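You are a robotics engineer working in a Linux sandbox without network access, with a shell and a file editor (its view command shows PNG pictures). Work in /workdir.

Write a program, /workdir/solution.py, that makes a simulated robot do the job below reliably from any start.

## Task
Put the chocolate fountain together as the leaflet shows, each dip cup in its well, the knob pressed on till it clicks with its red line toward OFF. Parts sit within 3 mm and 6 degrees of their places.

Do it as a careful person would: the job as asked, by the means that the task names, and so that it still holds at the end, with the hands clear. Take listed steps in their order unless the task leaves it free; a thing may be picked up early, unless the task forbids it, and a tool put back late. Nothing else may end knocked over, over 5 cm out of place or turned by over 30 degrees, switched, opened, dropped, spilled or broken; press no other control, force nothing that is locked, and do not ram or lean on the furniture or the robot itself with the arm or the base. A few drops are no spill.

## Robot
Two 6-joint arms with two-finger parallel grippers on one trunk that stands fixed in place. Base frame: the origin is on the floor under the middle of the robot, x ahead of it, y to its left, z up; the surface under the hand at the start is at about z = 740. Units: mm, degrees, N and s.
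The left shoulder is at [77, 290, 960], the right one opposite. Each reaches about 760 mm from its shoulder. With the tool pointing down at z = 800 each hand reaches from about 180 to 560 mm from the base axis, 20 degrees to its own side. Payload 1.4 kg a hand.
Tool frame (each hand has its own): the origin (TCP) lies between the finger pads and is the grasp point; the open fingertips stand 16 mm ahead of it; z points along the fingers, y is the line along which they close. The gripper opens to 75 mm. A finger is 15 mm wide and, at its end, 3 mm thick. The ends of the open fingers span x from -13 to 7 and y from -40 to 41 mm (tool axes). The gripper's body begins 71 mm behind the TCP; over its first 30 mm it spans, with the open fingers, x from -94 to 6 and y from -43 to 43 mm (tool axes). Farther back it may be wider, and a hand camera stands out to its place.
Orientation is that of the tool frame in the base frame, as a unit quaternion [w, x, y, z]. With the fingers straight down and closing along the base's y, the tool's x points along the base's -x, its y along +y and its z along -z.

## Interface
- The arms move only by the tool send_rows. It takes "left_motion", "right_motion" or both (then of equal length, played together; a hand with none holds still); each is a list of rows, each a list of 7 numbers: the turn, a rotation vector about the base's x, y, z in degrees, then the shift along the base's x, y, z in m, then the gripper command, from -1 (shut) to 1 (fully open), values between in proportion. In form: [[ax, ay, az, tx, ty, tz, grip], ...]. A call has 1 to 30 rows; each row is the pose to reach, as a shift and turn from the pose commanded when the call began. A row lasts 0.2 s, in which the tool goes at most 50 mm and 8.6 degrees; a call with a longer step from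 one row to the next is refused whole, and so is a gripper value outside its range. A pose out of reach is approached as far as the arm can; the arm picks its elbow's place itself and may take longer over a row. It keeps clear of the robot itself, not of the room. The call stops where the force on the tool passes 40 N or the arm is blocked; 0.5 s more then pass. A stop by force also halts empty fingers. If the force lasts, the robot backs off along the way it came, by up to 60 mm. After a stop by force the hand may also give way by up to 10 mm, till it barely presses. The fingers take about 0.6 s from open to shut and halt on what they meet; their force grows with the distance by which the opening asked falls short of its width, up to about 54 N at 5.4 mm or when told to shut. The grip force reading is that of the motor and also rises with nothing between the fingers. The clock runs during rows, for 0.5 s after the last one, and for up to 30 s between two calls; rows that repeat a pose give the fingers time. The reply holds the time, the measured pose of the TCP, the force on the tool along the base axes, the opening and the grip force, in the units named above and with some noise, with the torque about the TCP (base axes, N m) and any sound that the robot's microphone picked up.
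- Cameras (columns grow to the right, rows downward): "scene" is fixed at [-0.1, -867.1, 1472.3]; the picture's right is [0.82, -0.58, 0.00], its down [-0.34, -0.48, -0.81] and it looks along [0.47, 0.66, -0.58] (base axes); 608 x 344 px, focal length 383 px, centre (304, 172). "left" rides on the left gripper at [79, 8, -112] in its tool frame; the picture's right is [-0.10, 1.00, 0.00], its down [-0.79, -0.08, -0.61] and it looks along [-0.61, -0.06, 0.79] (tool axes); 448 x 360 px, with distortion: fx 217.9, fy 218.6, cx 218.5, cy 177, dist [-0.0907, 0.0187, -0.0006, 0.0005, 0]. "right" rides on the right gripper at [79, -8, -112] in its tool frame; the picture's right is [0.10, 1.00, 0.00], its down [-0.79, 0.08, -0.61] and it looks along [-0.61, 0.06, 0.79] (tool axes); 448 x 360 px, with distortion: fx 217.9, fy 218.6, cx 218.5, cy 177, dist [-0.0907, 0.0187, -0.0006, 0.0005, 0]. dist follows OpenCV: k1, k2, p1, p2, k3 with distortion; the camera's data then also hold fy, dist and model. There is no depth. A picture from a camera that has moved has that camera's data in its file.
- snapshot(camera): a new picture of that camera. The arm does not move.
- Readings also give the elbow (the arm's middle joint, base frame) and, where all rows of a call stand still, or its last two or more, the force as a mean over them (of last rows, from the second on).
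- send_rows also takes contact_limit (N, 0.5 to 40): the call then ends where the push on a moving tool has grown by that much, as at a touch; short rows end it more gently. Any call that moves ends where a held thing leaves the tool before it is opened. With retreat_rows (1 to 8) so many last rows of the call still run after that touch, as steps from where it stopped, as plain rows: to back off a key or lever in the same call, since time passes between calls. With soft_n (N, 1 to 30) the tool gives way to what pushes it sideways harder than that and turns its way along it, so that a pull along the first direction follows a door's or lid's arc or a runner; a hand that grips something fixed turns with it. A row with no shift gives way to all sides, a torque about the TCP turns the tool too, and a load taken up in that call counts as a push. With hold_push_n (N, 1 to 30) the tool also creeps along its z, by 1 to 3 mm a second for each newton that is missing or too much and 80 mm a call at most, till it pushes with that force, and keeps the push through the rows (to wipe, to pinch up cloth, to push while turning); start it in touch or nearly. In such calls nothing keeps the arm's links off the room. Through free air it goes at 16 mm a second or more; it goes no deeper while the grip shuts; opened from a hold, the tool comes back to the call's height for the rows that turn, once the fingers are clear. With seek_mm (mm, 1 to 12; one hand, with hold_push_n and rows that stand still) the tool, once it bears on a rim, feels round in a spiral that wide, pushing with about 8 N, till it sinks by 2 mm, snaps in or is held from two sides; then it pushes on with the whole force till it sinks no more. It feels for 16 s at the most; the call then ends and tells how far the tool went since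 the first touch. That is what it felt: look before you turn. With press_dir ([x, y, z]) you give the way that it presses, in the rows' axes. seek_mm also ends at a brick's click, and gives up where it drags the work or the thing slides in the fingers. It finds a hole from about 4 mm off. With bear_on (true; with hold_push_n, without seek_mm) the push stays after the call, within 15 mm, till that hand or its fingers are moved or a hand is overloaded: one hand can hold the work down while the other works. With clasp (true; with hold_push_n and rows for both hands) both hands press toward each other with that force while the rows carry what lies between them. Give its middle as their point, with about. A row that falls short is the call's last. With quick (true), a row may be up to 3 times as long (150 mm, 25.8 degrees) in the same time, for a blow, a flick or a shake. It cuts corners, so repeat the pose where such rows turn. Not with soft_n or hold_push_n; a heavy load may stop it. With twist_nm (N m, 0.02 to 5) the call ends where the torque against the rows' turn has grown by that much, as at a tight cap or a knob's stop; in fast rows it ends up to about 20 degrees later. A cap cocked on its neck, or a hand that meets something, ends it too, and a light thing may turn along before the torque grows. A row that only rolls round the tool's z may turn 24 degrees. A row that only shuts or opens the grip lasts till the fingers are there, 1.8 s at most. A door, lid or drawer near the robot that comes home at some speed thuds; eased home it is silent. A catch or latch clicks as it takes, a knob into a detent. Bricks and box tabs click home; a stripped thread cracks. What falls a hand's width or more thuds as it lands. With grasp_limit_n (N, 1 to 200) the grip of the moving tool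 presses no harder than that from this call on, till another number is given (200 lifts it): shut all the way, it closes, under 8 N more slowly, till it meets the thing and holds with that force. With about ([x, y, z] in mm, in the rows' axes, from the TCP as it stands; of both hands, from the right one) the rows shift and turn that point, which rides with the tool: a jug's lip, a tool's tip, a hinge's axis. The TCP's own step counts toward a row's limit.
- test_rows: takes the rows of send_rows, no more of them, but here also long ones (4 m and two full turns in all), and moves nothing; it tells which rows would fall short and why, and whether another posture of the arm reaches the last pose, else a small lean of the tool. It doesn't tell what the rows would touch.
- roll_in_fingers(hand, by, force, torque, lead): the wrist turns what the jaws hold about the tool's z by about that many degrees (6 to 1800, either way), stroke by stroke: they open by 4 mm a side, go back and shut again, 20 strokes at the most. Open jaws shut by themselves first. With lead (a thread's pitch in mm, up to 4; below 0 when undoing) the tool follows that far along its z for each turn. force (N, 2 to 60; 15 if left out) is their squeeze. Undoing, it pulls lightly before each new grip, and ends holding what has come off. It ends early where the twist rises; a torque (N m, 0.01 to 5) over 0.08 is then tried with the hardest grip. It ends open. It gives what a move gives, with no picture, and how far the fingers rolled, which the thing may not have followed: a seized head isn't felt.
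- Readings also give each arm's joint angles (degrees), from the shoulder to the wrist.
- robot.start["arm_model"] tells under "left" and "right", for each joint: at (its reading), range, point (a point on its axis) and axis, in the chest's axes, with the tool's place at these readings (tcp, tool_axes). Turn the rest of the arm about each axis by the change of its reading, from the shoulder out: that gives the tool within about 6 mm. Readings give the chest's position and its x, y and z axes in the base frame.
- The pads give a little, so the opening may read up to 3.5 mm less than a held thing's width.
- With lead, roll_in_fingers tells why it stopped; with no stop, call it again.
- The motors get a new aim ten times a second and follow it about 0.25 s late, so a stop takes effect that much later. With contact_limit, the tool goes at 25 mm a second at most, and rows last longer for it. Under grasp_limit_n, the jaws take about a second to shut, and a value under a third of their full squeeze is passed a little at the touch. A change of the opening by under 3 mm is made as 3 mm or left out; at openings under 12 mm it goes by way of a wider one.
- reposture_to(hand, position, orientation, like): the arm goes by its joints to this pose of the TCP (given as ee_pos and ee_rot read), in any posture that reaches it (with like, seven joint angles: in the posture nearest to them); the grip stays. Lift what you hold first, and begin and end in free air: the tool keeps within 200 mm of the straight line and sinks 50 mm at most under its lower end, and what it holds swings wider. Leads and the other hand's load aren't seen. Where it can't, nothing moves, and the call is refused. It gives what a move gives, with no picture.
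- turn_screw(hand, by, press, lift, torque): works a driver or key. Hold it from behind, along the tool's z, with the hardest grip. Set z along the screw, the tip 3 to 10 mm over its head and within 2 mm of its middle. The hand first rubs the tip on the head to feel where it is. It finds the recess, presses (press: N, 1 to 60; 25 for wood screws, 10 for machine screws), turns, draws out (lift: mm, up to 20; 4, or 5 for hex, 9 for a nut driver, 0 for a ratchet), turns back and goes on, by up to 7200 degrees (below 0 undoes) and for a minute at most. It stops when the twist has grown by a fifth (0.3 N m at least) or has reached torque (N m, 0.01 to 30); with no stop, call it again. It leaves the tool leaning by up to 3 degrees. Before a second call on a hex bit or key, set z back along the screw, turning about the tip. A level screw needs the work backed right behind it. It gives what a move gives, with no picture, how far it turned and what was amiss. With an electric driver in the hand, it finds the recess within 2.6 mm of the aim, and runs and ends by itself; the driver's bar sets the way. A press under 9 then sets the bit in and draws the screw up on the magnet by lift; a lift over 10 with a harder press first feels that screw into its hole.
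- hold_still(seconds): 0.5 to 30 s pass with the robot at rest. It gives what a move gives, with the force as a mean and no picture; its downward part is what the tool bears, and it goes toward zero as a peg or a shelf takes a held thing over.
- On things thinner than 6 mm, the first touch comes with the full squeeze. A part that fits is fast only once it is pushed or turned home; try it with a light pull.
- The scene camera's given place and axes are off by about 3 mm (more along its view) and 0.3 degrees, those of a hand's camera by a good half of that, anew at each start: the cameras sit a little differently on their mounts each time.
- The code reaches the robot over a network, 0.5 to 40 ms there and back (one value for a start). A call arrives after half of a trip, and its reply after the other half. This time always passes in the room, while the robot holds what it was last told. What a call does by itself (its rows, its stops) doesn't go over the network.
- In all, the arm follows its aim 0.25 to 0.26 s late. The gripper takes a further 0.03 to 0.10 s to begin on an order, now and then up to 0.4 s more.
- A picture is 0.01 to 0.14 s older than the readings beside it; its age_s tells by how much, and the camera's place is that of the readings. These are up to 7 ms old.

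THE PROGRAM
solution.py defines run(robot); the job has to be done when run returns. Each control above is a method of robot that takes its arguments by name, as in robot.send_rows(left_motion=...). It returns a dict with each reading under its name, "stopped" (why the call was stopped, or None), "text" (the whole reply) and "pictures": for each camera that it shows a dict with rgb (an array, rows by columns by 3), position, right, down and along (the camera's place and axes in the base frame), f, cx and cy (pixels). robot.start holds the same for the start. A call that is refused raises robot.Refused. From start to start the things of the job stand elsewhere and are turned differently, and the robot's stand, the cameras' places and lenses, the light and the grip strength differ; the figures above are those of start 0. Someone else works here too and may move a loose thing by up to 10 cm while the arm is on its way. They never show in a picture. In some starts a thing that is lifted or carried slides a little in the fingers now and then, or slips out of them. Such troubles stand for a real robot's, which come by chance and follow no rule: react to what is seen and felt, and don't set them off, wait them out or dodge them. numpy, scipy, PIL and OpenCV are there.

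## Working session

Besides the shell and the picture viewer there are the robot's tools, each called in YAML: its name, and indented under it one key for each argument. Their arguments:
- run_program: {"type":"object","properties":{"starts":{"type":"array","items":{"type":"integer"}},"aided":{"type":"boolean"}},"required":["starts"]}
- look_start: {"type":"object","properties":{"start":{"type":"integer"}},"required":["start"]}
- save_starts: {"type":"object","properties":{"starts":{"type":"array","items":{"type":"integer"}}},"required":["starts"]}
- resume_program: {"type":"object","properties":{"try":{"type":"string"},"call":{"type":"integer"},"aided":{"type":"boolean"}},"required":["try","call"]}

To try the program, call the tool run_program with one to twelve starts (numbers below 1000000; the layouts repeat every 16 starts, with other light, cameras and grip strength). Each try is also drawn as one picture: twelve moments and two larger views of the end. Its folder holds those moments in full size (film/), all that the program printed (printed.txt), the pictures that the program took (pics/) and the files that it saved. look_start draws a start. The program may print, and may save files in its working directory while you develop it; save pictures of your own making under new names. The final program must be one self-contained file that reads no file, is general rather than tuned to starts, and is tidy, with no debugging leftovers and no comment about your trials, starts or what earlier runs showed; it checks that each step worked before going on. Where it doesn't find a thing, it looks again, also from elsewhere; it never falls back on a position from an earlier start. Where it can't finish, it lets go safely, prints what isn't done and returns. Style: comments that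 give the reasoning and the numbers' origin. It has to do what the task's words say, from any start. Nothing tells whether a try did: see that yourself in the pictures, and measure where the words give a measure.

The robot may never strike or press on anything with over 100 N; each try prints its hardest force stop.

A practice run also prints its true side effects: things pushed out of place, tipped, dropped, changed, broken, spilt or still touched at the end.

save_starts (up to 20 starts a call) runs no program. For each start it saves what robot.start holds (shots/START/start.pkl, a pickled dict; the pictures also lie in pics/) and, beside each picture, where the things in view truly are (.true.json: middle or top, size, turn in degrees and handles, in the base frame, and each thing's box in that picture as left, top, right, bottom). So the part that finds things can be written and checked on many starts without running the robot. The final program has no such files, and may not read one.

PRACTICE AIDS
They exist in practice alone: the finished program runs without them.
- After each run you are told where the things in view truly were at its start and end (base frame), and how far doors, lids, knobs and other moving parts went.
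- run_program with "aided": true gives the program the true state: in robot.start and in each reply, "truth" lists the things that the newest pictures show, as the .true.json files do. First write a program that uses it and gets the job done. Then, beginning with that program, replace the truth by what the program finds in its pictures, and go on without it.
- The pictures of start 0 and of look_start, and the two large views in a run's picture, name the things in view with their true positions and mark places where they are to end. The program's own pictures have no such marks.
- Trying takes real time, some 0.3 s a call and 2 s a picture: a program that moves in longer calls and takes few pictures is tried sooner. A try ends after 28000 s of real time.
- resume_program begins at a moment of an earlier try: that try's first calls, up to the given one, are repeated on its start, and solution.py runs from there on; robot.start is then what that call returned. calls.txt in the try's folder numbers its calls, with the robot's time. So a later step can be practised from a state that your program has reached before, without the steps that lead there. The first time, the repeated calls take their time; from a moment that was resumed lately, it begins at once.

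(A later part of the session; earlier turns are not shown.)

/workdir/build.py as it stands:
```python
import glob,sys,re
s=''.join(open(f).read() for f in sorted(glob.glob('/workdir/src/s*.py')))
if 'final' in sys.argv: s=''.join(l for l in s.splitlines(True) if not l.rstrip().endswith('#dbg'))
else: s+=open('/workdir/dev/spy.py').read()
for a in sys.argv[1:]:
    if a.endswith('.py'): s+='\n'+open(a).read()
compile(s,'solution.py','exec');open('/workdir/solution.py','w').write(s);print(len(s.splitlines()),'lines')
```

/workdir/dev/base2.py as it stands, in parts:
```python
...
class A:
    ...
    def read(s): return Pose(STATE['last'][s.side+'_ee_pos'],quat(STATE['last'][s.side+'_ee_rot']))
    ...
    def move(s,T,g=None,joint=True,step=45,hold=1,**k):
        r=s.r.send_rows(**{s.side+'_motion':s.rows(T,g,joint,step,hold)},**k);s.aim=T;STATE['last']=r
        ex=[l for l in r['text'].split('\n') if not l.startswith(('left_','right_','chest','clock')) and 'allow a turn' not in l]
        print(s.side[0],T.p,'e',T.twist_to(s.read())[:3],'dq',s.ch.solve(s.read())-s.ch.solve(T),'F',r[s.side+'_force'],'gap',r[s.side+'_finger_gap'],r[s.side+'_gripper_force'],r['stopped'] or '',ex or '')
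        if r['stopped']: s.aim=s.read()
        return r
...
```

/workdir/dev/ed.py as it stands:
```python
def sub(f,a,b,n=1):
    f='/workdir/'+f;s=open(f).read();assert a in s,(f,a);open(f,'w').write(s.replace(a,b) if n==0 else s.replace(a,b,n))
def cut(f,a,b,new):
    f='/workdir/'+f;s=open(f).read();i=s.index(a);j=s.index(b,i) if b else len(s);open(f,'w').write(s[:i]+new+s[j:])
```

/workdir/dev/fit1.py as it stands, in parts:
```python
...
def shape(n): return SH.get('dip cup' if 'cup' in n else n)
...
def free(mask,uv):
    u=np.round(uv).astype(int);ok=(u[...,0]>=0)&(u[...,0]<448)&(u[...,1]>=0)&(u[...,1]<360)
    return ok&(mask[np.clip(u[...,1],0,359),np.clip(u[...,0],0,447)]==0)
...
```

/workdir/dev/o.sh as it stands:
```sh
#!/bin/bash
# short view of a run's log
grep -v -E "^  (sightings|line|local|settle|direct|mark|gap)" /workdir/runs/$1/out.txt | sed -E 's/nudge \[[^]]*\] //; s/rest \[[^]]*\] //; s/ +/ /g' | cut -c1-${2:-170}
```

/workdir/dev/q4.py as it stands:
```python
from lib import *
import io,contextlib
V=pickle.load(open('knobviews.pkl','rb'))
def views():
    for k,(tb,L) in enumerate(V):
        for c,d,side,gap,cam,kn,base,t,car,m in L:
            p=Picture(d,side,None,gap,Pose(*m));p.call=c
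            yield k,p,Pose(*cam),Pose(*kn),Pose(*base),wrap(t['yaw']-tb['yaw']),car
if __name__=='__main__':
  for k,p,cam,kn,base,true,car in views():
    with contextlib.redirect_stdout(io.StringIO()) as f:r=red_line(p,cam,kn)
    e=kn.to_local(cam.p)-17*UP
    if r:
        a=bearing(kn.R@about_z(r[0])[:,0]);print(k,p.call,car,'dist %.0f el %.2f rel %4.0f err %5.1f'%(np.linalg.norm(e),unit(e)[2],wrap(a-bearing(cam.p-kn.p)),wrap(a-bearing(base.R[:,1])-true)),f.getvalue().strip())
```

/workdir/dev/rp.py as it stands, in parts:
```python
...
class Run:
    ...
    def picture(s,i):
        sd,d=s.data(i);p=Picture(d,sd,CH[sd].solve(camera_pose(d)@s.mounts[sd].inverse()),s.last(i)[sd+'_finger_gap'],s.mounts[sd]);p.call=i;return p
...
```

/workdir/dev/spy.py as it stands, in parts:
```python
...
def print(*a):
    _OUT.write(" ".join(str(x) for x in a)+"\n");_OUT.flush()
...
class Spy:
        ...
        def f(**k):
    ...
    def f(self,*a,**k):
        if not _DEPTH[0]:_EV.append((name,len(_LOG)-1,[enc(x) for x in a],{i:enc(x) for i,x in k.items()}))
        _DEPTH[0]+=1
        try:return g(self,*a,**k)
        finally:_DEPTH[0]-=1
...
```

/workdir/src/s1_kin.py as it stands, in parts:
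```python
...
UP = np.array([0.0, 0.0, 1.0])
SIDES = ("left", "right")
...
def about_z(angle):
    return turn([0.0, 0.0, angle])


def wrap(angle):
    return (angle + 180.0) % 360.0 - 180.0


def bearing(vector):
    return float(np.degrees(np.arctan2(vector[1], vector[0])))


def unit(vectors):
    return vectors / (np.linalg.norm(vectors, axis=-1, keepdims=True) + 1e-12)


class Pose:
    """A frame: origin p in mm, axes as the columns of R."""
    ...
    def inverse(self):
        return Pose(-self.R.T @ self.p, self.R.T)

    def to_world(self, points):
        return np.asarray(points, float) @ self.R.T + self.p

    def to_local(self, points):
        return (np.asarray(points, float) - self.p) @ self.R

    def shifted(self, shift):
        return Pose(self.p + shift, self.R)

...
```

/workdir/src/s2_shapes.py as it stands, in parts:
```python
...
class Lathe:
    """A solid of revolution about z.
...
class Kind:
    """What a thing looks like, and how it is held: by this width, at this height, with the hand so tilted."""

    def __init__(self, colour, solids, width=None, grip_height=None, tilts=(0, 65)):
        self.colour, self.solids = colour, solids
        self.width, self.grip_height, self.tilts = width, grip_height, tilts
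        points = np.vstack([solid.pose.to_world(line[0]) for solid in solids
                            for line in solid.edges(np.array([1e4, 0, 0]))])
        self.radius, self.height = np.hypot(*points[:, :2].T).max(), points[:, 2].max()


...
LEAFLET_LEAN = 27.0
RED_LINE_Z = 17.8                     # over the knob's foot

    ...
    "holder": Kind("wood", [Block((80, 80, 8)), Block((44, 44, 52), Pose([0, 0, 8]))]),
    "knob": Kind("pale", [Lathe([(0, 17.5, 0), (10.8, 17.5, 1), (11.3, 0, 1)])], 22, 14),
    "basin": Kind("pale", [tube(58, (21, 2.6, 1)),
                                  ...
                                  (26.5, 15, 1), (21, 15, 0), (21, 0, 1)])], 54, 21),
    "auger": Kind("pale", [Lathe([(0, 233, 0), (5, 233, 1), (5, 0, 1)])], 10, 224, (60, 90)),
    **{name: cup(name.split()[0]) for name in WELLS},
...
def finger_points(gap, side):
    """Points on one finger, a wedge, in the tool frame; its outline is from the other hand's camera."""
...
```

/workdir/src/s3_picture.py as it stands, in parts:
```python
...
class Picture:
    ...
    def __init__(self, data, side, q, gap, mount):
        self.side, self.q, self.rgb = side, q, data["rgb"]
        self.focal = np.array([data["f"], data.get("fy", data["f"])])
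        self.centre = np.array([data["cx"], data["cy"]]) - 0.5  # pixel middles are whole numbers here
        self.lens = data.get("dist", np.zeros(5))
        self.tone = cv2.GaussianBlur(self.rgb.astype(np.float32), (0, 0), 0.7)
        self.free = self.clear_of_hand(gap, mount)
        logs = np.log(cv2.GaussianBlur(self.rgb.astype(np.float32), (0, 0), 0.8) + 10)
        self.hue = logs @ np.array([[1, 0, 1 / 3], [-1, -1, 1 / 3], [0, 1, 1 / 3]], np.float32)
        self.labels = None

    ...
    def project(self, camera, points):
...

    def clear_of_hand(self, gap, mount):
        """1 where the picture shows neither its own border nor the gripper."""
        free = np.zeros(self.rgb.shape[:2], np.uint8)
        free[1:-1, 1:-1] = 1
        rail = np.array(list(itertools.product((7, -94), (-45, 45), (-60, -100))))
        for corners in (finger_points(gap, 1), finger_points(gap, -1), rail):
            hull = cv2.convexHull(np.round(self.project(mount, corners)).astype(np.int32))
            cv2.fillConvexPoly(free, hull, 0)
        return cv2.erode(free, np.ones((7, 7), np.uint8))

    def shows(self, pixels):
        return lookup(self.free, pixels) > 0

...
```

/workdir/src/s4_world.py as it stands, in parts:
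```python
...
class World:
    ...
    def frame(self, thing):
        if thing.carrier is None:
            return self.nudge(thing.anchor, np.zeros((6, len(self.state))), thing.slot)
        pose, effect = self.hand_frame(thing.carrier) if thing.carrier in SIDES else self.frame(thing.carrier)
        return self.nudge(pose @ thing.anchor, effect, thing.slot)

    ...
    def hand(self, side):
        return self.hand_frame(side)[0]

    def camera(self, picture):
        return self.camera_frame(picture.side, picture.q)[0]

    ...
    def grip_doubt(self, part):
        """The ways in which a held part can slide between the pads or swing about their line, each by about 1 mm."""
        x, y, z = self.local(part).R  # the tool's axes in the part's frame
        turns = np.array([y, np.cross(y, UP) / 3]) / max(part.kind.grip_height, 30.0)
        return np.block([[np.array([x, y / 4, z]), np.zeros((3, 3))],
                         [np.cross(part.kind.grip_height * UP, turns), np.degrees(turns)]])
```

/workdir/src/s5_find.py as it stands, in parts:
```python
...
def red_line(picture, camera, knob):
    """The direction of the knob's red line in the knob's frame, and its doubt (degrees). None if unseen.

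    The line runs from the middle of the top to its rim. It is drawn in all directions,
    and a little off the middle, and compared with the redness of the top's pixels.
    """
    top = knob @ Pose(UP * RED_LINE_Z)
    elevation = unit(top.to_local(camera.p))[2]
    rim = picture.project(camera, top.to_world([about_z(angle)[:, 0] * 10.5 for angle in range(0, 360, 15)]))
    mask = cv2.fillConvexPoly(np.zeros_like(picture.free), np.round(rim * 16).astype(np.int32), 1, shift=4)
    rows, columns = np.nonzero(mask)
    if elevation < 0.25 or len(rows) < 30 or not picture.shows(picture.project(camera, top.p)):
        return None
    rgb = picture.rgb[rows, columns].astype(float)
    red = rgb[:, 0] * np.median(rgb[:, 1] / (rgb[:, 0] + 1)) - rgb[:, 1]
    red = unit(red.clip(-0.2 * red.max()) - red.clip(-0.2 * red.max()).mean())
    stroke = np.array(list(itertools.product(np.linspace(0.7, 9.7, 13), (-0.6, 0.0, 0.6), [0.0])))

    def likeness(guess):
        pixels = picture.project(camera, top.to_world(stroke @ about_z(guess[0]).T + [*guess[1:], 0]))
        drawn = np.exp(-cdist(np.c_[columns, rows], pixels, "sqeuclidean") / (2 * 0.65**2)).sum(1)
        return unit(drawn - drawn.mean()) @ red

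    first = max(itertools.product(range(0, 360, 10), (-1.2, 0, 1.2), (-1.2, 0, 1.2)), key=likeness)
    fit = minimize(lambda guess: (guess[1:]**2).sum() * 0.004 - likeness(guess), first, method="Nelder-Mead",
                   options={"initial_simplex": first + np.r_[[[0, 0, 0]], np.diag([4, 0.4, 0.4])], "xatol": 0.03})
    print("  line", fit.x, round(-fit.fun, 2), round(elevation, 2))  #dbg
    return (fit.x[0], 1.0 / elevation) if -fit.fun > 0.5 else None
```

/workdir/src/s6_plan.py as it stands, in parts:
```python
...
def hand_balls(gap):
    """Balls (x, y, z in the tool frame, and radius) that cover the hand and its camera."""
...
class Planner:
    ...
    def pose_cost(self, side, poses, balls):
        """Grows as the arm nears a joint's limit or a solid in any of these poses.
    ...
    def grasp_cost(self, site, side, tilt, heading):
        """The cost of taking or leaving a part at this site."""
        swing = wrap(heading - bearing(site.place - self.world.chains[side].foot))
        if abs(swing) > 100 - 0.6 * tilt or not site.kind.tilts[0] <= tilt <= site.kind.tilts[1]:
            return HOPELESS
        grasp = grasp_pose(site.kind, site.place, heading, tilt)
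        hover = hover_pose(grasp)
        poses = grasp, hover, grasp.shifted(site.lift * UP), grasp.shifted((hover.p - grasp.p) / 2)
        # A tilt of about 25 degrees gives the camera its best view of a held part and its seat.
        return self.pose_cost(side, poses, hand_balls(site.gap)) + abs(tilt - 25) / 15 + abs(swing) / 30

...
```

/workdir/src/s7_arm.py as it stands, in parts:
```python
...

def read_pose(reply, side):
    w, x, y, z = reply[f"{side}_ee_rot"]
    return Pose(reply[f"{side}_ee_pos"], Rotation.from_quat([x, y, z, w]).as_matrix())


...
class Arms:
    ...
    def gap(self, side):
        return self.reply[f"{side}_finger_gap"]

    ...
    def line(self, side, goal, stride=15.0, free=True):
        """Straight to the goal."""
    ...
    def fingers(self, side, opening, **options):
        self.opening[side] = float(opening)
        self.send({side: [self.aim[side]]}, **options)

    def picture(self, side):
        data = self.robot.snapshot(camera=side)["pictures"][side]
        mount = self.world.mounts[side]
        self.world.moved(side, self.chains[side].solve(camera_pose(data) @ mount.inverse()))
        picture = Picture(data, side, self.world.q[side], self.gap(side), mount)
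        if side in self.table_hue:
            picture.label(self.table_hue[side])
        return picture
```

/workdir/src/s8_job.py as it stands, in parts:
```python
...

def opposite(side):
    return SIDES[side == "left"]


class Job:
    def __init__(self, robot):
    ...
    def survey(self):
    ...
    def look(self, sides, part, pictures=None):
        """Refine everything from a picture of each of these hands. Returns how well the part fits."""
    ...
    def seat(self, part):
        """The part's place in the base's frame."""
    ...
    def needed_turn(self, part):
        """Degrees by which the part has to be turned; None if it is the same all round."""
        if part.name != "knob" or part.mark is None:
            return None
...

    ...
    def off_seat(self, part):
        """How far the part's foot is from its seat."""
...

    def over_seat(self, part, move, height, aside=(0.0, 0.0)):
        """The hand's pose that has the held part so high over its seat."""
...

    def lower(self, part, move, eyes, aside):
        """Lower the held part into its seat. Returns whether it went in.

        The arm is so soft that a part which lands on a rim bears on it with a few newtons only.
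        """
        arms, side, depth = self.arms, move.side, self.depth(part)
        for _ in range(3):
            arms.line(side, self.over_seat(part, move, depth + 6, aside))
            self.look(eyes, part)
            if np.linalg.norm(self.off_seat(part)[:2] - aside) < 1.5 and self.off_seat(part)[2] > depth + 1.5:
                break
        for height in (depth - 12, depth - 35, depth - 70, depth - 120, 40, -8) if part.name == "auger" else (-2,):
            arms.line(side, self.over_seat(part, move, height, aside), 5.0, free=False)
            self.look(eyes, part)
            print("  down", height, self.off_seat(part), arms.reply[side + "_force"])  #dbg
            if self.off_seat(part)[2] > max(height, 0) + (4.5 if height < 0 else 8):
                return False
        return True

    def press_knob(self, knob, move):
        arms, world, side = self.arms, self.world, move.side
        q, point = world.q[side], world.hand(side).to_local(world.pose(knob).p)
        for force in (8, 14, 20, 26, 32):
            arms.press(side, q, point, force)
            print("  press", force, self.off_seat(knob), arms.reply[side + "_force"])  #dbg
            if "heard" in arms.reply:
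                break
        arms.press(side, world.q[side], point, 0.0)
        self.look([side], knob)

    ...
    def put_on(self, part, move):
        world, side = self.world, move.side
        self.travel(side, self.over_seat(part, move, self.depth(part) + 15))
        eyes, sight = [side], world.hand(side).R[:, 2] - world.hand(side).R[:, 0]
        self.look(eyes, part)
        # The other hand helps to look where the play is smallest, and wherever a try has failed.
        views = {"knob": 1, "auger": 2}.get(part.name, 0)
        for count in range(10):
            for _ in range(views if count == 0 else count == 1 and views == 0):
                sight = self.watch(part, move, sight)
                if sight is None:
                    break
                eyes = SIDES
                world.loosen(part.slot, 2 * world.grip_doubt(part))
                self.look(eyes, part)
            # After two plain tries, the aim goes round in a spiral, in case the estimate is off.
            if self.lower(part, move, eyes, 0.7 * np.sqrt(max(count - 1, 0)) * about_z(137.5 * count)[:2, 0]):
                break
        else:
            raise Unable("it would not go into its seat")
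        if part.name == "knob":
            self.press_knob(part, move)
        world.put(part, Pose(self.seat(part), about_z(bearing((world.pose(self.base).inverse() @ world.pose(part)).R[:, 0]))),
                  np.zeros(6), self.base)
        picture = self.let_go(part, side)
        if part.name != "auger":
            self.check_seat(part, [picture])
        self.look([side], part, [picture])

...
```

```bash
cd /workdir/dev; cat > q7.py <<'E'
from q4 import *
def rl(picture,camera,knob,pen,sig,lum,rad,r0,r1,z):
    top = knob @ Pose(UP * z)
    elevation = unit(top.to_local(camera.p))[2]
    rim = picture.project(camera, top.to_world([about_z(angle)[:, 0] * rad for angle in range(0, 360, 15)]))
    mask = cv2.fillConvexPoly(np.zeros_like(picture.free), np.round(rim * 16).astype(np.int32), 1, shift=4)
    rows, columns = np.nonzero(mask)
    rgb = picture.rgb[rows, columns].astype(float)
    red = rgb[:, 0] * np.median(rgb[:, 1] / (rgb[:, 0] + 1)) - rgb[:, 1]
    if lum==1: red=red/(rgb[:,0]+10)
    red = unit(red.clip(-0.2 * red.max()) - red.clip(-0.2 * red.max()).mean())
    stroke = np.array(list(itertools.product(np.linspace(r0, r1, 11), (-0.55, 0.0, 0.55), [0.0])))
    def likeness(guess):
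        pixels = picture.project(camera, top.to_world(stroke @ about_z(guess[0]).T + [*guess[1:], 0]))
        drawn = np.exp(-cdist(np.c_[columns, rows], pixels, "sqeuclidean") / (2 * sig**2)).sum(1)
        return unit(drawn - drawn.mean()) @ red
    first = max(itertools.product(range(0, 360, 15), (-1.2, 0, 1.2), (-1.2, 0, 1.2)), key=likeness)
    fit = minimize(lambda guess: (guess[1:]**2).sum() * pen - likeness(guess), first, method="Nelder-Mead",
                   options={"initial_simplex": first + np.r_[[[0, 0, 0]], np.diag([4, 0.4, 0.4])], "xatol": 0.03})
    return fit.x[0],-fit.fun,elevation
VS=[v for v in views() if v[1].call<81 and (v[6] is None or v[6]==v[1].side)]
for a in eval(sys.argv[1]):
    rng=np.random.default_rng(0);E=[]
    for k,p,cam,kn,base,true,car in VS:
        kn=kn.shifted([*rng.normal(0,.5,2),0]);x,l,e=rl(p,cam,kn,*a)
        E.append((wrap(bearing(kn.R@about_z(x)[:,0])-bearing(base.R[:,1])-true),l,e,car is not None))
    E=np.array(E);f=lambda m:'%.2f/%.1f l%.2f'%(np.sqrt((E[m,0]**2).mean()),np.abs(E[m,0]).max(),E[m,1].mean())
    print(a,'hi',f(E[:,2]>.85),'mid',f((E[:,2]<=.85)&(E[:,2]>.6)),'low',f((E[:,2]<=.6)&(E[:,3]==0)),'held',f(E[:,3]==1))
E
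python3 q7.py "[(.004,.65,0,10.5,.7,9.7,17.8),(.0003,.65,0,10.5,.7,9.7,17.8),(.0003,.65,0,11.5,1.3,8.7,17.6),(.0003,.85,0,11.5,1.3,8.7,17.6),(.0003,.65,1,11.5,1.3,8.7,17.6),(.0003,.85,1,13,1.3,8.7,17.6),(.0003,.85,0,13,1.3,8.7,17.6)]"
```

```text
(0.004, 0.65, 0, 10.5, 0.7, 9.7, 17.8) hi 0.83/2.0 l0.88 mid 2.07/4.9 l0.86 low 4.58/6.0 l0.78 held 4.44/6.8 l0.80
(0.0003, 0.65, 0, 10.5, 0.7, 9.7, 17.8) hi 0.77/1.7 l0.89 mid 1.61/3.5 l0.86 low 2.20/3.3 l0.79 held 4.83/7.9 l0.81
(0.0003, 0.65, 0, 11.5, 1.3, 8.7, 17.6) hi 0.64/1.9 l0.90 mid 1.14/3.3 l0.87 low 1.55/2.3 l0.78 held 6.02/18.8 l0.81
(0.0003, 0.85, 0, 11.5, 1.3, 8.7, 17.6) hi 0.62/1.9 l0.92 mid 1.24/2.8 l0.90 low 1.96/3.2 l0.83 held 5.97/18.2 l0.86
(0.0003, 0.65, 1, 11.5, 1.3, 8.7, 17.6) hi 0.52/1.5 l0.90 mid 0.92/2.6 l0.89 low 1.47/2.2 l0.82 held 2.71/5.9 l0.80
(0.0003, 0.85, 1, 13, 1.3, 8.7, 17.6) hi 0.51/1.5 l0.85 mid 1.04/2.4 l0.85 low 1.83/3.2 l0.78 held 4.18/11.6 l0.71
(0.0003, 0.85, 0, 13, 1.3, 8.7, 17.6) hi 0.62/1.9 l0.86 mid 1.30/3.1 l0.85 low 2.29/3.8 l0.75 held 6.66/20.8 l0.79
```

```bash
cd /workdir; cat dev/ed.py; cat > dev/p1.py <<'E'
from ed import *
import glob
F={f.split('/')[-1][:2]:f for f in glob.glob('/workdir/src/s*.py')}
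sub(F['s2'],'Lathe([(0, 17.5, 0), (10.8, 17.5, 1), (11.3, 0, 1)])], 22, 14),','Lathe([(0, 17.4, 0), (9.6, 17.4, 1), (10.9, 15.2, 1), (11.4, 0, 1)])], 22, 13),')
sub(F['s2'],'RED_LINE_Z = 17.8 ','RED_LINE_Z = 17.6 ')
sub(F['s5'],'''    The line runs from the middle of the top to its rim. It is drawn in all directions,
    and a little off the middle, and compared with the redness of the top's pixels.''','''    The line runs from the middle of the top to its rim. It is drawn in all directions,
    and a little off the middle, and compared with the redness of the top's pixels.
    From straight above that is good to about half a degree.''')
sub(F['s5'],'* 10.5 for angle','* 11.0 for angle')
sub(F['s5'],'''    rows, columns = np.nonzero(mask)
    if elevation < 0.25 or''','''    rows, columns = np.nonzero(mask)
    if elevation < 0.35 or''')
sub(F['s5'],'''    red = rgb[:, 0] * np.median(rgb[:, 1] / (rgb[:, 0] + 1)) - rgb[:, 1]
''','''    red = (rgb[:, 0] * np.median(rgb[:, 1] / (rgb[:, 0] + 1)) - rgb[:, 1]) / (rgb[:, 0] + 10)
''')
sub(F['s5'],'np.linspace(0.7, 9.7, 13), (-0.6, 0.0, 0.6)','np.linspace(1.3, 8.7, 11), (-0.55, 0.0, 0.55)')
sub(F['s5'],'range(0, 360, 10), (-1.2','range(0, 360, 15), (-1.2')
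sub(F['s5'],'* 0.004 - likeness','* 0.0003 - likeness')
sub(F['s5'],'return (fit.x[0], 1.0 / elevation) if -fit.fun > 0.5 else None','return (fit.x[0], 0.6 / elevation**2) if -fit.fun > 0.65 else None')
# masks
cut(F['s3'],'    def clear_of_hand(self','    def shows(self','''    def blank_hand(self, camera, gap):
        """Mark what a gripper covers as unseen. `camera` is this picture's, in that gripper's tool frame."""
        cover = np.zeros_like(self.free)
        rail = np.array(list(itertools.product((7, -94), (-45, 45), (-60, -100))))
        for corners in (finger_points(gap, 1), finger_points(gap, -1), rail):
            if camera.to_local(corners)[:, 2].max() > 0:
                cv2.fillConvexPoly(cover, cv2.convexHull(np.round(self.project(camera, corners)).astype(np.int32)), 1)
        self.free[cv2.dilate(cover, np.ones((7, 7), np.uint8)) > 0] = 0

''')
sub(F['s3'],'''        self.free = self.clear_of_hand(gap, mount)
''','''        self.free = np.zeros(self.rgb.shape[:2], np.uint8)  # 1 where it shows neither its border nor a gripper
        self.free[4:-4, 4:-4] = 1
        self.blank_hand(mount, gap)
''')
sub(F['s7'],'''        if side in self.table_hue:
            picture.label''','''        other = opposite(side)
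        picture.blank_hand(self.world.hand(other).inverse() @ self.world.camera(picture), self.gap(other))
        if side in self.table_hue:
            picture.label''')
sub(F['s8'],'''def opposite(side):
    return SIDES[side == "left"]


''','')
sub(F['s7'],'''def read_pose(''','''def opposite(side):
    return SIDES[side == "left"]


def read_pose(''')
sub(F['s4'],'''        turns = np.array([y, np.cross(y, UP) / 3]) / max(part.kind.grip_height, 30.0)''','''        # The knob is too small for its lean to be seen well, and the auger's foot is far from the fingers.
        turns = np.array([y, np.cross(y, UP) / 3]) / (30.0 if part.kind.radius > 15 else 200.0)''')
E
cd dev; python3 p1.py; cat t12.py
```

```text
def sub(f,a,b,n=1):
    f='/workdir/'+f;s=open(f).read();assert a in s,(f,a);open(f,'w').write(s.replace(a,b) if n==0 else s.replace(a,b,n))
def cut(f,a,b,new):
    f='/workdir/'+f;s=open(f).read();i=s.index(a);j=s.index(b,i) if b else len(s);open(f,'w').write(s[:i]+new+s[j:])
from rp import *
import collections
from multiprocessing import Pool
def job(n):
    R=Run(n);out=[];seen=collections.Counter()
    def cb(w,p,r):
        for t in r:
            if t.carrier==p.side and t.name!='auger' and r.get(w['base'],0)>.6 and seen[t]<2:
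                T=R.truth(p.call);tb=[x for x in T if x['name']=='fountain base'];tt=[x for x in T if TN.get(x['name'])==t.name]
                B=w.pose(w['base'])
                if not tb or np.linalg.norm(B.to_local(w.pose(t).p)[:2]-(WELLS.get(t.name,(0,0))))>90:continue
                seen[t]+=1;sv=w.state.copy(),w.spread.copy();w.loosen(t.slot,3*w.grip_doubt(t));s=w.match([p],[t])[t]
                TB=Pose(tb[0]['centre'][:2]+[740],about_z(tb[0]['yaw']+90));P=w.pose(t);c=B.to_local(P.to_world(UP*t.kind.height/2))
                x=min(tt,key=lambda x:np.linalg.norm(TB.to_local(x['centre'])-c));e=B.R@(c-TB.to_local(x['centre']));v=P.p-w.camera(p).p
                out.append((t.name[-3:] if 'cup' in t.name else t.name,about_z(-bearing(v))@e,s,P.lean(),x['tilt']));w.state,w.spread=sv
    R.replay(cb);return out
if __name__=='__main__':
  O=sum(Pool(2).map(job,sys.argv[1:]),[])
  for k in dict.fromkeys(o[0] for o in O):
    E=np.array([o[1] for o in O if o[0]==k]);print(k,len(E),'median',np.median(E,0),'sd',E.std(0),'share %.2f'%np.mean([o[2] for o in O if o[0]==k]),E[:,0].round(1) if k=='cup' else '')Traceback (most recent call last):
  File "/workdir/dev/p1.py", line 4, in <module>
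    sub(F['s2'],'Lathe([(0, 17.5, 0), (10.8, 17.5, 1), (11.3, 0, 1)])], 22, 14),','Lathe([(0, 17.4, 0), (9.6, 17.4, 1), (10.9, 15.2, 1), (11.4, 0, 1)])], 22, 13),')
    ~~~^^^^^^^^^^^^^^^^^^^^^^^^^^^^^^^^^^^^^^^^^^^^^^^^^^^^^^^^^^^^^^^^^^^^^^^^^^^^^^^^^^^^^^^^^^^^^^^^^^^^^^^^^^^^^^^^^^^^^^^^^^^^^^^^^^^^^^^^^^^^^^^^^^^^^^^^^^^^^
  File "/workdir/dev/ed.py", line 2, in sub
    f='/workdir/'+f;s=open(f).read();assert a in s,(f,a);open(f,'w').write(s.replace(a,b) if n==0 else s.replace(a,b,n))
                      ~~~~^^^
FileNotFoundError: [Errno 2] No such file or directory: '/workdir//workdir/src/s2_shapes.py'
```

```bash
cd /workdir/dev; cat > ed.py <<'E'
import glob
def _p(f): return glob.glob(f'/workdir/src/{f}*.py')[0] if len(f)==2 else f if f[0]=='/' else '/workdir/'+f
def sub(f,a,b,n=1):
    f=_p(f);s=open(f).read();assert a in s,(f,a);open(f,'w').write(s.replace(a,b) if n==0 else s.replace(a,b,n))
def cut(f,a,b,new):
    f=_p(f);s=open(f).read();i=s.index(a);j=s.index(b,i) if b else len(s);open(f,'w').write(s[:i]+new+s[j:])
E
python3 p1.py; cat > p2.py <<'E'
from ed import *
cut('s8','    def lower(self','    def press_knob','''    def line_up(self, part, move, eyes):
        """Hold the part just over its first touch."""
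        height = self.depth(part) + 4
        for _ in range(3):
            self.arms.line(move.side, self.over_seat(part, move, height))
            self.look(eyes, part)
            if np.linalg.norm(self.off_seat(part) - height * UP) < 2.5:
                break

    def feel_in(self, part, move, asides):
        """Dip the held part at each of these offsets from its seat, till it goes in. Returns whether it did.

        The arm is so soft that a part which lands on a rim bears on it with a few newtons
        only. The readings tell that, as the hand stays high.
        """
        arms, side, depth = self.arms, move.side, self.depth(part)
        for aside in asides:
            arms.line(side, self.over_seat(part, move, depth + 3, aside))
            a = self.off_seat(part)  #dbg
            arms.line(side, self.over_seat(part, move, depth - 8, aside), 5.0, free=False)
            print("  dip", aside, a, self.off_seat(part), arms.reply[side + "_force"])  #dbg
            if self.off_seat(part)[2] < depth - 3:
                return True
        return False

    def lower(self, part, move, eyes):
        """Take a part that has entered its seat all the way down. Returns whether it got there."""
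        arms, side, depth = self.arms, move.side, self.depth(part)
        for height in (depth - 35, depth - 70, depth - 120, 40, -8) if part.name == "auger" else (-2,):
            arms.line(side, self.over_seat(part, move, height, self.off_seat(part)[:2] / 2), 5.0, free=False)
            self.look(eyes, part)
            print("  down", height, self.off_seat(part), arms.reply[side + "_force"])  #dbg
            if self.off_seat(part)[2] > max(height, 0) + (4.5 if height < 0 else 8):
                return False
        return True

''')
sub('s8','''        for count in range(10):
            for _ in range(views''','''        # The aim goes round in a spiral, in case the estimate is off; the knob's bore has the least play.
        dips = 5 if part.name == "knob" else 2
        spiral = np.array([0.35 * np.sqrt(step) * about_z(137.5 * step)[:2, 0] for step in range(8 * dips)])
        for count, asides in enumerate(spiral.reshape(-1, dips, 2)):
            for _ in range(views''')
sub('s8','''            # After two plain tries, the aim goes round in a spiral, in case the estimate is off.
            if self.lower(part, move, eyes, 0.7 * np.sqrt(max(count - 1, 0)) * about_z(137.5 * count)[:2, 0]):
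''','''            self.line_up(part, move, eyes)
            if self.feel_in(part, move, asides) and self.lower(part, move, eyes):
''')
sub('s2','''    """What a thing looks like, and how it is held: by this width, at this height, with the hand so tilted."""

    def __init__(self, colour, solids, width=None, grip_height=None, tilts=(0, 65)):''','''    """What a thing looks like, and how it is held: by this width, at this height, with the hand so tilted.

    Tilts are the least, the best and the most. At about 25 degrees the camera has its best
    view of a held part and its seat; at 10 a push goes straight through the soft wrist.
    """

    def __init__(self, colour, solids, width=None, grip_height=None, tilts=(0, 25, 65)):''')
sub('s2','22, 13),','22, 13, (0, 10, 65)),')
sub('s2','(60, 90)','(60, 70, 90)')
sub('s6','''        if abs(swing) > 100 - 0.6 * tilt or not site.kind.tilts[0] <= tilt <= site.kind.tilts[1]:''','''        least, best, most = site.kind.tilts
        if abs(swing) > 100 - 0.6 * tilt or not least <= tilt <= most:''')
sub('s6','''        # A tilt of about 25 degrees gives the camera its best view of a held part and its seat.
        return self.pose_cost(side, poses, hand_balls(site.gap)) + abs(tilt - 25) / 15 + abs(swing) / 30''','''        return self.pose_cost(side, poses, hand_balls(site.gap)) + ((tilt - best) / 15)**2 + abs(swing) / 30''')
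E
python3 p2.py; cat > e11.py <<'E'
def _run(robot):
    job=Job(robot);job.survey();job.fit(job.parts[0]);builtins.print('mark',job.needed_turn(job.parts[0]))
E
cd ..; python3 build.py dev/e11.py
```

```text
1745 lines
```

run_program:
  starts: [4,5,7,2,6,8]
  aided: true

```text
start 4: the program ran to its end; ended at 124 s after 97 calls; force stops 0; side effects: fountain knob is still touched; picture: runs/022_start4/film.png
truly, at the start (base frame, mm): fountain base middle [511.0, -24.0, 777.0], turned -93.0 degrees; fountain basin middle [341.0, 335.0, 769.0], turned -64.0 degrees; long tower sleeve middle [496.0, 280.0, 762.0], turned 61.0 degrees; large fountain tier middle [523.0, 436.0, 756.0], turned 12.0 degrees; short tower sleeve middle [586.0, 262.0, 755.0], turned -94.0 degrees; medium fountain tier middle [393.0, -309.0, 756.0], turned -154.0 degrees; short tower sleeve middle [363.0, -96.0, 755.0], turned -159.0 degrees; small fountain tier middle [344.0, -539.0, 756.0], turned -46.0 degrees; fountain auger middle [676.0, -297.0, 864.0], turned -84.0 degrees; fountain crown middle [342.0, 10.0, 753.0], turned 99.0 degrees; pink dip cup middle [485.0, -536.0, 763.0], turned 8.0 degrees; teal dip cup middle [684.0, -450.0, 763.0], turned -164.0 degrees; yellow dip cup middle [511.0, -272.0, 763.0], turned 84.0 degrees; purple dip cup middle [456.0, -455.0, 763.0], turned 167.0 degrees; control knob middle [323.0, 85.0, 749.0], turned 65.0 degrees
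truly, at the end (base frame, mm): fountain base middle [511.0, -24.0, 777.0], turned -93.0 degrees; fountain basin middle [341.0, 335.0, 769.0], turned -64.0 degrees; long tower sleeve middle [496.0, 280.0, 762.0], turned 61.0 degrees; large fountain tier middle [523.0, 436.0, 756.0], turned 12.0 degrees; short tower sleeve middle [586.0, 262.0, 755.0], turned -94.0 degrees; medium fountain tier middle [393.0, -309.0, 756.0], turned -154.0 degrees; short tower sleeve middle [363.0, -96.0, 755.0], turned -159.0 degrees; small fountain tier middle [344.0, -539.0, 756.0], turned -46.0 degrees; fountain auger middle [676.0, -297.0, 864.0], turned -84.0 degrees; fountain crown middle [342.0, 10.0, 753.0], turned 99.0 degrees; pink dip cup middle [485.0, -536.0, 763.0], turned 8.0 degrees; teal dip cup middle [684.0, -450.0, 763.0], turned -164.0 degrees; yellow dip cup middle [511.0, -272.0, 763.0], turned 84.0 degrees; purple dip cup middle [456.0, -455.0, 763.0], turned 167.0 degrees; control knob middle [446.0, -22.0, 799.0], turned -91.0 degrees; fountain leaflet middle [752.0, -15.0, 873.0], turned -95.0 degrees
"solution.py", line 1738, in run
    try:_run(Spy(robot))
        ~~~~^^^^^^^^^^^^
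  File "solution.py", line 1745, in _run
    job=Job(robot);job.survey();job.fit(job.parts[0]);builtins.print('mark',job.needed_turn(job.parts[0]))
                                ~~~~~~~^^^^^^^^^^^^^^
  File "solution.py", line 1640, in fit
    raise Unable(reason)
<run_path>.Unable: the arm was stopped on its way

start 5: the program ran to its end; ended at 85 s after 62 calls; force stops 0; side effects: none; picture: runs/022_start5/film.png
truly, at the start (base frame, mm): fountain base middle [506.0, -70.0, 777.0], turned -90.0 degrees; fountain basin middle [375.0, 205.0, 769.0], turned 100.0 degrees; long tower sleeve middle [566.0, 150.0, 762.0], turned -68.0 degrees; large fountain tier middle [752.0, 290.0, 756.0], turned 6.0 degrees; short tower sleeve middle [392.0, 362.0, 755.0], turned -152.0 degrees; medium fountain tier middle [330.0, -339.0, 756.0], turned -10.0 degrees; short tower sleeve middle [357.0, -174.0, 755.0], turned 140.0 degrees; small fountain tier middle [366.0, -528.0, 756.0], turned 140.0 degrees; fountain auger middle [604.0, -447.0, 864.0], turned -104.0 degrees; fountain crown middle [326.0, 68.0, 753.0], turned -21.0 degrees; pink dip cup middle [493.0, -421.0, 763.0], turned -21.0 degrees; teal dip cup middle [466.0, -535.0, 763.0], turned -168.0 degrees; yellow dip cup middle [438.0, -337.0, 763.0], turned -137.0 degrees; purple dip cup middle [552.0, -298.0, 763.0], turned 39.0 degrees; control knob middle [339.0, -52.0, 749.0], turned -25.0 degrees
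truly, at the end (base frame, mm): fountain base middle [506.0, -70.0, 777.0], turned -90.0 degrees; fountain basin middle [375.0, 205.0, 769.0], turned 100.0 degrees; long tower sleeve middle [566.0, 150.0, 762.0], turned -68.0 degrees; large fountain tier middle [752.0, 290.0, 756.0], turned 6.0 degrees; medium fountain tier middle [330.0, -339.0, 756.0], turned -10.0 degrees; short tower sleeve middle [357.0, -174.0, 755.0], turned 140.0 degrees; small fountain tier middle [366.0, -528.0, 756.0], turned 140.0 degrees; fountain auger middle [604.0, -447.0, 864.0], turned -104.0 degrees; fountain crown middle [326.0, 68.0, 753.0], turned -21.0 degrees; pink dip cup middle [493.0, -421.0, 763.0], turned -21.0 degrees; teal dip cup middle [466.0, -535.0, 763.0], turned -168.0 degrees; yellow dip cup middle [438.0, -337.0, 763.0], turned -137.0 degrees; purple dip cup middle [552.0, -298.0, 763.0], turned 39.0 degrees; control knob middle [440.0, -69.0, 775.0], turned -90.0 degrees; fountain leaflet middle [746.0, -24.0, 873.0], turned -96.0 degrees; auger holder middle [604.0, -447.0, 770.0], turned -104.0 degrees
mark 0.34609262846397826

start 7: the program ran to its end; ended at 79 s after 50 calls; force stops 0; side effects: none; picture: runs/022_start7/film.png
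truly, at the start (base frame, mm): fountain base middle [511.0, 23.0, 777.0], turned -97.0 degrees; fountain basin middle [393.0, 420.0, 769.0], turned 66.0 degrees; long tower sleeve middle [713.0, 255.0, 762.0], turned -4.0 degrees; large fountain tier middle [664.0, 402.0, 756.0], turned 46.0 degrees; short tower sleeve middle [417.0, 272.0, 755.0], turned -115.0 degrees; medium fountain tier middle [367.0, -225.0, 756.0], turned 106.0 degrees; short tower sleeve middle [334.0, -54.0, 755.0], turned 167.0 degrees; small fountain tier middle [298.0, -379.0, 756.0], turned -134.0 degrees; fountain auger middle [588.0, -248.0, 864.0], turned -93.0 degrees; fountain crown middle [322.0, 191.0, 753.0], turned -96.0 degrees; pink dip cup middle [445.0, -371.0, 763.0], turned 93.0 degrees; teal dip cup middle [445.0, -440.0, 763.0], turned -84.0 degrees; yellow dip cup middle [623.0, -366.0, 763.0], turned -56.0 degrees; purple dip cup middle [497.0, -205.0, 763.0], turned 153.0 degrees; control knob middle [302.0, 49.0, 749.0], turned -52.0 degrees; auger holder middle [588.0, -248.0, 770.0], turned -93.0 degrees
truly, at the end (base frame, mm): fountain base middle [511.0, 23.0, 777.0], turned -97.0 degrees; fountain basin middle [393.0, 420.0, 769.0], turned 66.0 degrees; long tower sleeve middle [713.0, 255.0, 762.0], turned -4.0 degrees; large fountain tier middle [664.0, 402.0, 756.0], turned 46.0 degrees; short tower sleeve middle [417.0, 272.0, 755.0], turned -115.0 degrees; medium fountain tier middle [367.0, -225.0, 756.0], turned 106.0 degrees; short tower sleeve middle [334.0, -54.0, 755.0], turned 167.0 degrees; small fountain tier middle [298.0, -379.0, 756.0], turned -134.0 degrees; fountain auger middle [588.0, -248.0, 864.0], turned -93.0 degrees; fountain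 crown middle [322.0, 191.0, 753.0], turned -96.0 degrees; pink dip cup middle [445.0, -371.0, 763.0], turned 93.0 degrees; yellow dip cup middle [623.0, -366.0, 763.0], turned -56.0 degrees; purple dip cup middle [497.0, -205.0, 763.0], turned 153.0 degrees; control knob middle [446.0, 31.0, 775.0], turned -97.0 degrees; fountain leaflet middle [745.0, -29.0, 873.0], turned -90.0 degrees; auger holder middle [588.0, -248.0, 770.0], turned -93.0 degrees
mark -0.34687803890307123

start 2: the program ran to its end; ended at 36 s after 21 calls; force stops 0; side effects: none; picture: runs/022_start2/film.png
truly, at the start (base frame, mm): fountain base middle [525.0, 80.0, 777.0], turned -90.0 degrees; fountain basin middle [423.0, 385.0, 769.0], turned -85.0 degrees; long tower sleeve middle [553.0, 297.0, 762.0], turned -106.0 degrees; large fountain tier middle [617.0, 441.0, 756.0], turned 97.0 degrees; short tower sleeve middle [677.0, 203.0, 755.0], turned -1.0 degrees; medium fountain tier middle [383.0, -154.0, 756.0], turned 110.0 degrees; short tower sleeve middle [376.0, -14.0, 755.0], turned 134.0 degrees; small fountain tier middle [417.0, -274.0, 756.0], turned 92.0 degrees; fountain auger middle [558.0, -310.0, 864.0], turned -102.0 degrees; fountain crown middle [374.0, 210.0, 753.0], turned -58.0 degrees; pink dip cup middle [426.0, -403.0, 763.0], turned 83.0 degrees; teal dip cup middle [498.0, -172.0, 763.0], turned 85.0 degrees; yellow dip cup middle [551.0, -409.0, 763.0], turned -8.0 degrees; purple dip cup middle [662.0, -74.0, 763.0], turned 21.0 degrees; control knob middle [675.0, 55.0, 749.0], turned 46.0 degrees; auger holder middle [558.0, -310.0, 770.0], turned -102.0 degrees
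truly, at the end (base frame, mm): fountain base middle [525.0, 80.0, 777.0], turned -90.0 degrees; fountain basin middle [423.0, 385.0, 769.0], turned -85.0 degrees; long tower sleeve middle [553.0, 297.0, 762.0], turned -106.0 degrees; large fountain tier middle [617.0, 441.0, 756.0], turned 97.0 degrees; short tower sleeve middle [677.0, 203.0, 755.0], turned -1.0 degrees; medium fountain tier middle [383.0, -154.0, 756.0], turned 110.0 degrees; short tower sleeve middle [376.0, -14.0, 755.0], turned 134.0 degrees; small fountain tier middle [417.0, -274.0, 756.0], turned 92.0 degrees; fountain auger middle [558.0, -310.0, 864.0], turned -102.0 degrees; fountain crown middle [374.0, 210.0, 753.0], turned -58.0 degrees; pink dip cup middle [426.0, -403.0, 763.0], turned 83.0 degrees; teal dip cup middle [498.0, -172.0, 763.0], turned 85.0 degrees; yellow dip cup middle [551.0, -409.0, 763.0], turned -8.0 degrees; purple dip cup middle [662.0, -74.0, 763.0], turned 21.0 degrees; control knob middle [675.0, 55.0, 749.0], turned 46.0 degrees; fountain leaflet middle [815.0, -10.0, 873.0], turned -90.0 degrees
ine 1738, in run
    try:_run(Spy(robot))
        ~~~~^^^^^^^^^^^^
  File "solution.py", line 1745, in _run
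    job=Job(robot);job.survey();job.fit(job.parts[0]);builtins.print('mark',job.needed_turn(job.parts[0]))
                                ~~~~~~~^^^^^^^^^^^^^^
  File "solution.py", line 1640, in fit
    raise Unable(reason)
<run_path>.Unable: no grasp is in reach and clear of other things

start 6: the program ran to its end; ended at 212 s after 165 calls; force stops 0; side effects: none; picture: runs/022_start6/film.png
truly, at the start (base frame, mm): fountain base middle [563.0, -4.0, 777.0], turned 91.0 degrees; fountain basin middle [493.0, 361.0, 769.0], turned 122.0 degrees; long tower sleeve middle [490.0, 210.0, 762.0], turned -94.0 degrees; large fountain tier middle [680.0, 279.0, 756.0], turned -180.0 degrees; short tower sleeve middle [424.0, 181.0, 755.0], turned 13.0 degrees; medium fountain tier middle [420.0, -258.0, 756.0], turned -90.0 degrees; short tower sleeve middle [424.0, -98.0, 755.0], turned 85.0 degrees; small fountain tier middle [461.0, -388.0, 756.0], turned -179.0 degrees; fountain auger middle [651.0, -392.0, 864.0], turned -88.0 degrees; fountain crown middle [349.0, 159.0, 753.0], turned -107.0 degrees; pink dip cup middle [561.0, -387.0, 763.0], turned -82.0 degrees; teal dip cup middle [456.0, -505.0, 763.0], turned -2.0 degrees; yellow dip cup middle [522.0, -267.0, 763.0], turned -126.0 degrees; purple dip cup middle [618.0, -229.0, 763.0], turned 104.0 degrees; control knob middle [389.0, -154.0, 749.0], turned -4.0 degrees; auger holder middle [651.0, -392.0, 770.0], turned -88.0 degrees
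truly, at the end (base frame, mm): fountain base middle [563.0, -4.0, 777.0], turned 91.0 degrees; fountain basin middle [493.0, 361.0, 769.0], turned 122.0 degrees; long tower sleeve middle [490.0, 210.0, 762.0], turned -94.0 degrees; large fountain tier middle [680.0, 279.0, 756.0], turned -180.0 degrees; short tower sleeve middle [424.0, 181.0, 755.0], turned 13.0 degrees; medium fountain tier middle [420.0, -258.0, 756.0], turned -90.0 degrees; short tower sleeve middle [424.0, -98.0, 755.0], turned 85.0 degrees; small fountain tier middle [461.0, -388.0, 756.0], turned -179.0 degrees; fountain auger middle [651.0, -392.0, 864.0], turned -88.0 degrees; fountain crown middle [349.0, 159.0, 753.0], turned -107.0 degrees; pink dip cup middle [561.0, -387.0, 763.0], turned -82.0 degrees; teal dip cup middle [456.0, -505.0, 763.0], turned -2.0 degrees; yellow dip cup middle [522.0, -267.0, 763.0], turned -126.0 degrees; purple dip cup middle [618.0, -229.0, 763.0], turned 104.0 degrees; control knob middle [613.0, -4.0, 777.0], turned 95.0 degrees
ine 1738, in run
    try:_run(Spy(robot))
        ~~~~^^^^^^^^^^^^
  File "solution.py", line 1745, in _run
    job=Job(robot);job.survey();job.fit(job.parts[0]);builtins.print('mark',job.needed_turn(job.parts[0]))
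                                ~~~~~~~^^^^^^^^^^^^^^
  File "solution.py", line 1640, in fit
    raise Unable(reason)
<run_path>.Unable: no grasp is in reach and clear of other things

start 8: the program ran to its end; ended at 75 s after 49 calls; force stops 0; side effects: none; picture: runs/022_start8/film.png
truly, at the start (base frame, mm): fountain base middle [492.0, 100.0, 777.0], turned -91.0 degrees; fountain basin middle [404.0, 398.0, 769.0], turned -118.0 degrees; long tower sleeve middle [293.0, 108.0, 762.0], turned -96.0 degrees; large fountain tier middle [664.0, 353.0, 756.0], turned 10.0 degrees; short tower sleeve middle [536.0, 551.0, 755.0], turned 1.0 degrees; medium fountain tier middle [316.0, -119.0, 756.0], turned 68.0 degrees; short tower sleeve middle [299.0, 3.0, 755.0], turned -81.0 degrees; small fountain tier middle [340.0, -304.0, 756.0], turned 59.0 degrees; fountain auger middle [519.0, -242.0, 864.0], turned -90.0 degrees; fountain crown middle [338.0, 232.0, 753.0], turned 142.0 degrees; pink dip cup middle [438.0, -458.0, 763.0], turned 20.0 degrees; teal dip cup middle [672.0, -255.0, 763.0], turned -142.0 degrees; yellow dip cup middle [543.0, -372.0, 763.0], turned -130.0 degrees; purple dip cup middle [565.0, -121.0, 763.0], turned 80.0 degrees; control knob middle [359.0, 99.0, 749.0], turned -98.0 degrees; auger holder middle [519.0, -242.0, 770.0], turned -90.0 degrees
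truly, at the end (base frame, mm): fountain base middle [492.0, 100.0, 777.0], turned -91.0 degrees; fountain basin middle [404.0, 398.0, 769.0], turned -118.0 degrees; long tower sleeve middle [293.0, 108.0, 762.0], turned -96.0 degrees; large fountain tier middle [664.0, 353.0, 756.0], turned 10.0 degrees; short tower sleeve middle [536.0, 551.0, 755.0], turned 1.0 degrees; medium fountain tier middle [316.0, -119.0, 756.0], turned 68.0 degrees; short tower sleeve middle [299.0, 3.0, 755.0], turned -81.0 degrees; small fountain tier middle [340.0, -304.0, 756.0], turned 59.0 degrees; fountain auger middle [519.0, -242.0, 864.0], turned -90.0 degrees; fountain crown middle [338.0, 232.0, 753.0], turned 142.0 degrees; pink dip cup middle [438.0, -458.0, 763.0], turned 20.0 degrees; teal dip cup middle [672.0, -255.0, 763.0], turned -142.0 degrees; yellow dip cup middle [543.0, -372.0, 763.0], turned -130.0 degrees; purple dip cup middle [565.0, -121.0, 763.0], turned 80.0 degrees; control knob middle [426.0, 101.0, 775.0], turned -90.0 degrees; auger holder middle [519.0, -242.0, 770.0], turned -90.0 degrees
mark -0.3910062517544901
```

```bash
cd /workdir; for s in 5 7 8; do grep -E "plan|dip|down|press|heard|check|UNABLE|STOP" runs/022_start$s/out.txt | sed -E 's/ +/ /g' | cut -c1-130; done; echo == 4;  grep -E "plan|watch|dip|down|press|heard|check|UNABLE|STOP|\[[0-9]+\] " runs/022_start4/out.txt | sed -E 's/ +/ /g; s/hand out of reach, approached as far as the arm can//' | cut -c1-150 | head -30; echo == 2; dev/o.sh 022_start2 | sed -n '/^knob/,+8p' | head -12
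```

```text
 plan 37.2 right [ 21.5 42.6 358.9] None
 UNABLE it is not where or as it was planned for
 plan 37.7 right [22.2 64. -1. ] None
STOP None ['right hand out of reach, approached as far as the arm can']
 UNABLE the arm was stopped on its way
STOP None ['right hand out of reach, approached as far as the arm can']
 UNABLE the arm was stopped on its way
 dip [0. 0.] [-0.6 -0.4 12.3] [0.2 0.2 3.1] [0.6, 0.6, 0.6]
 down -2 [0.9 0.1 1.7] [0.0, -0.8, 2.9]
 press 8 [-0.6 0.3 0.4] [2.3, 1.5, 9.7]
 [57] {'heard': 'snap'}
 press 14 [-1.7 0.2 -1.1] [-0.7, -0.8, 12.4]
 check 0.86 [0.5 0.1 1. ] 1.6
 plan 36.9 left [ 22. 314.2 352.6] None
 UNABLE it is not where or as it was planned for
 plan 38.4 right [19.2 38.4 -7.4] None
STOP None ['left hand out of reach, approached as far as the arm can']
 dip [0. 0.] [-1.3 -0.8 12.6] [-0. -0. 4.6] [-0.9, -1.0, 2.2]
 down -2 [0.1 0.2 2.2] [8.1, 7.1, 0.6]
 press 8 [-1.5 -0.2 -0.3] [0.4, 0.3, 6.5]
 [45] {'heard': 'snap'}
 press 14 [-2.7 -1.3 -2.7] [0.0, -1.0, 12.3]
 check 0.86 [ 0. -0.1 1.5] 1.2
 plan 37.0 left [ 22.3 327. 359. ] None
 UNABLE it is not where or as it was planned for
 plan 38.2 left [ 22. 351.7 359.1] None
 dip [0. 0.] [-0.8 0.3 13.2] [-0.2 -0.6 4.7] [-0.8, 0.3, 1.3]
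 down -2 [ 0.9 -0.6 1.9] [-1.3, 0.9, 1.9]
 press 8 [-1. -1.2 1.1] [-5.2, 2.4, 7.7]
 press 14 [-0.5 0.4 0.7] [0.2, -0.5, 13.9]
 [44] {'heard': 'snap'}
 press 20 [-2.6 1.6 -0.9] [-3.8, 1.7, 18.5]
 check 0.8 [ 0.3 -0.1 1.3] 1.2
== 4
 plan 37.3 left [ 21.8 319.5 356.4] None
 UNABLE it is not where or as it was planned for
 plan 44.5 right [ 22.4 140.8 342.7] None
 watch 18 [498.9 77.2 880.9] [ 0. -0.8 -0.5] [ 1.3 -0.4 -0.5]
 [36] {'left ': 'row 16 (row 16: the arm would meet the other arm; short by 8.0 mm and 1.0 degrees)'}
STOP None ['left ']
 watch 18 [516.4 77.1 865.1] [-0.2 -0.9 -0.3] [ 1.3 -0.4 -0.5]
 dip [0. 0.] [-1.5 -1.2 12.1] [-1.6 -1.2 10.7] [-1.5, -1.4, 3.9]
 dip [-0.3 0.2] [-1.6 0.3 14.1] [-0.4 -0.4 10.8] [-0.6, 0.1, 3.6]
 dip [ 0. -0.5] [-0.1 -1.6 12.3] [-0.2 -0.7 10.5] [0.5, 1.3, 4.7]
 dip [0.4 0.5] [-0.8 -1.1 11.9] [ 1.4 0.6 10.8] [-1.0, -1.5, 2.8]
 dip [-0.7 -0.1] [-0.9 -0.8 13.8] [ 1.2 0.9 11. ] [2.1, 2.0, 3.8]
 dip [ 0.7 -0.4] [ 1.4 -0.7 13.8] [ 0.8 -0.8 10.4] [2.3, 2.0, 3.7]
 [61] {'right ': 'row 3 (row 3: the arm would meet the other arm; short by 5.0 mm and 0.0 degrees)'}
STOP None ['right ']
 UNABLE the arm was stopped on its way
 [62] {'right ': 'row 1 (row 1: the arm would meet the other arm; short by 4.0 mm and 0.0 degrees)'}
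STOP None ['right ']
 UNABLE the arm was stopped on its way
 watch 16 [500.9 77.5 879.4] [ 0. -0.8 -0.5] [ 1.3 -0.4 -0.5]
 [65] {'left ': 'row 2 (row 2: the arm would meet the other arm; short by 3.0 mm and 2.0 degrees)'}
STOP None ['left ']
 watch 18 [518.4 77.4 863.6] [-0.2 -0.9 -0.3] [ 1.3 -0.4 -0.5]
 [69] {'right ': 'row 2 (row 2: the arm would meet the other arm; short by 11.0 mm and 0.0 degrees)'}
STOP None ['right ']
 UNABLE the arm was stopped on its way
 watch 17 [500.7 76.9 879.9] [ 0. -0.8 -0.5] [ 1.3 -0.4 -0.5]
 [72] {'left ': 'row 2 (row 2: the arm would meet the other arm; short by 8.0 mm and 5.0 degrees)'}
STOP None ['left ']
 watch 18 [518.2 76.9 864.2] [-0.2 -0.9 -0.3] [ 1.3 -0.4 -0.5]
== 2
knob 1.8
large 1.77
teal c 1.52
short 1.44
crown 1.39
medium 1.32
short 1.26
yellow 1.01
basin 0.85
knob 1.71
teal c 1.56
short 1.44
```

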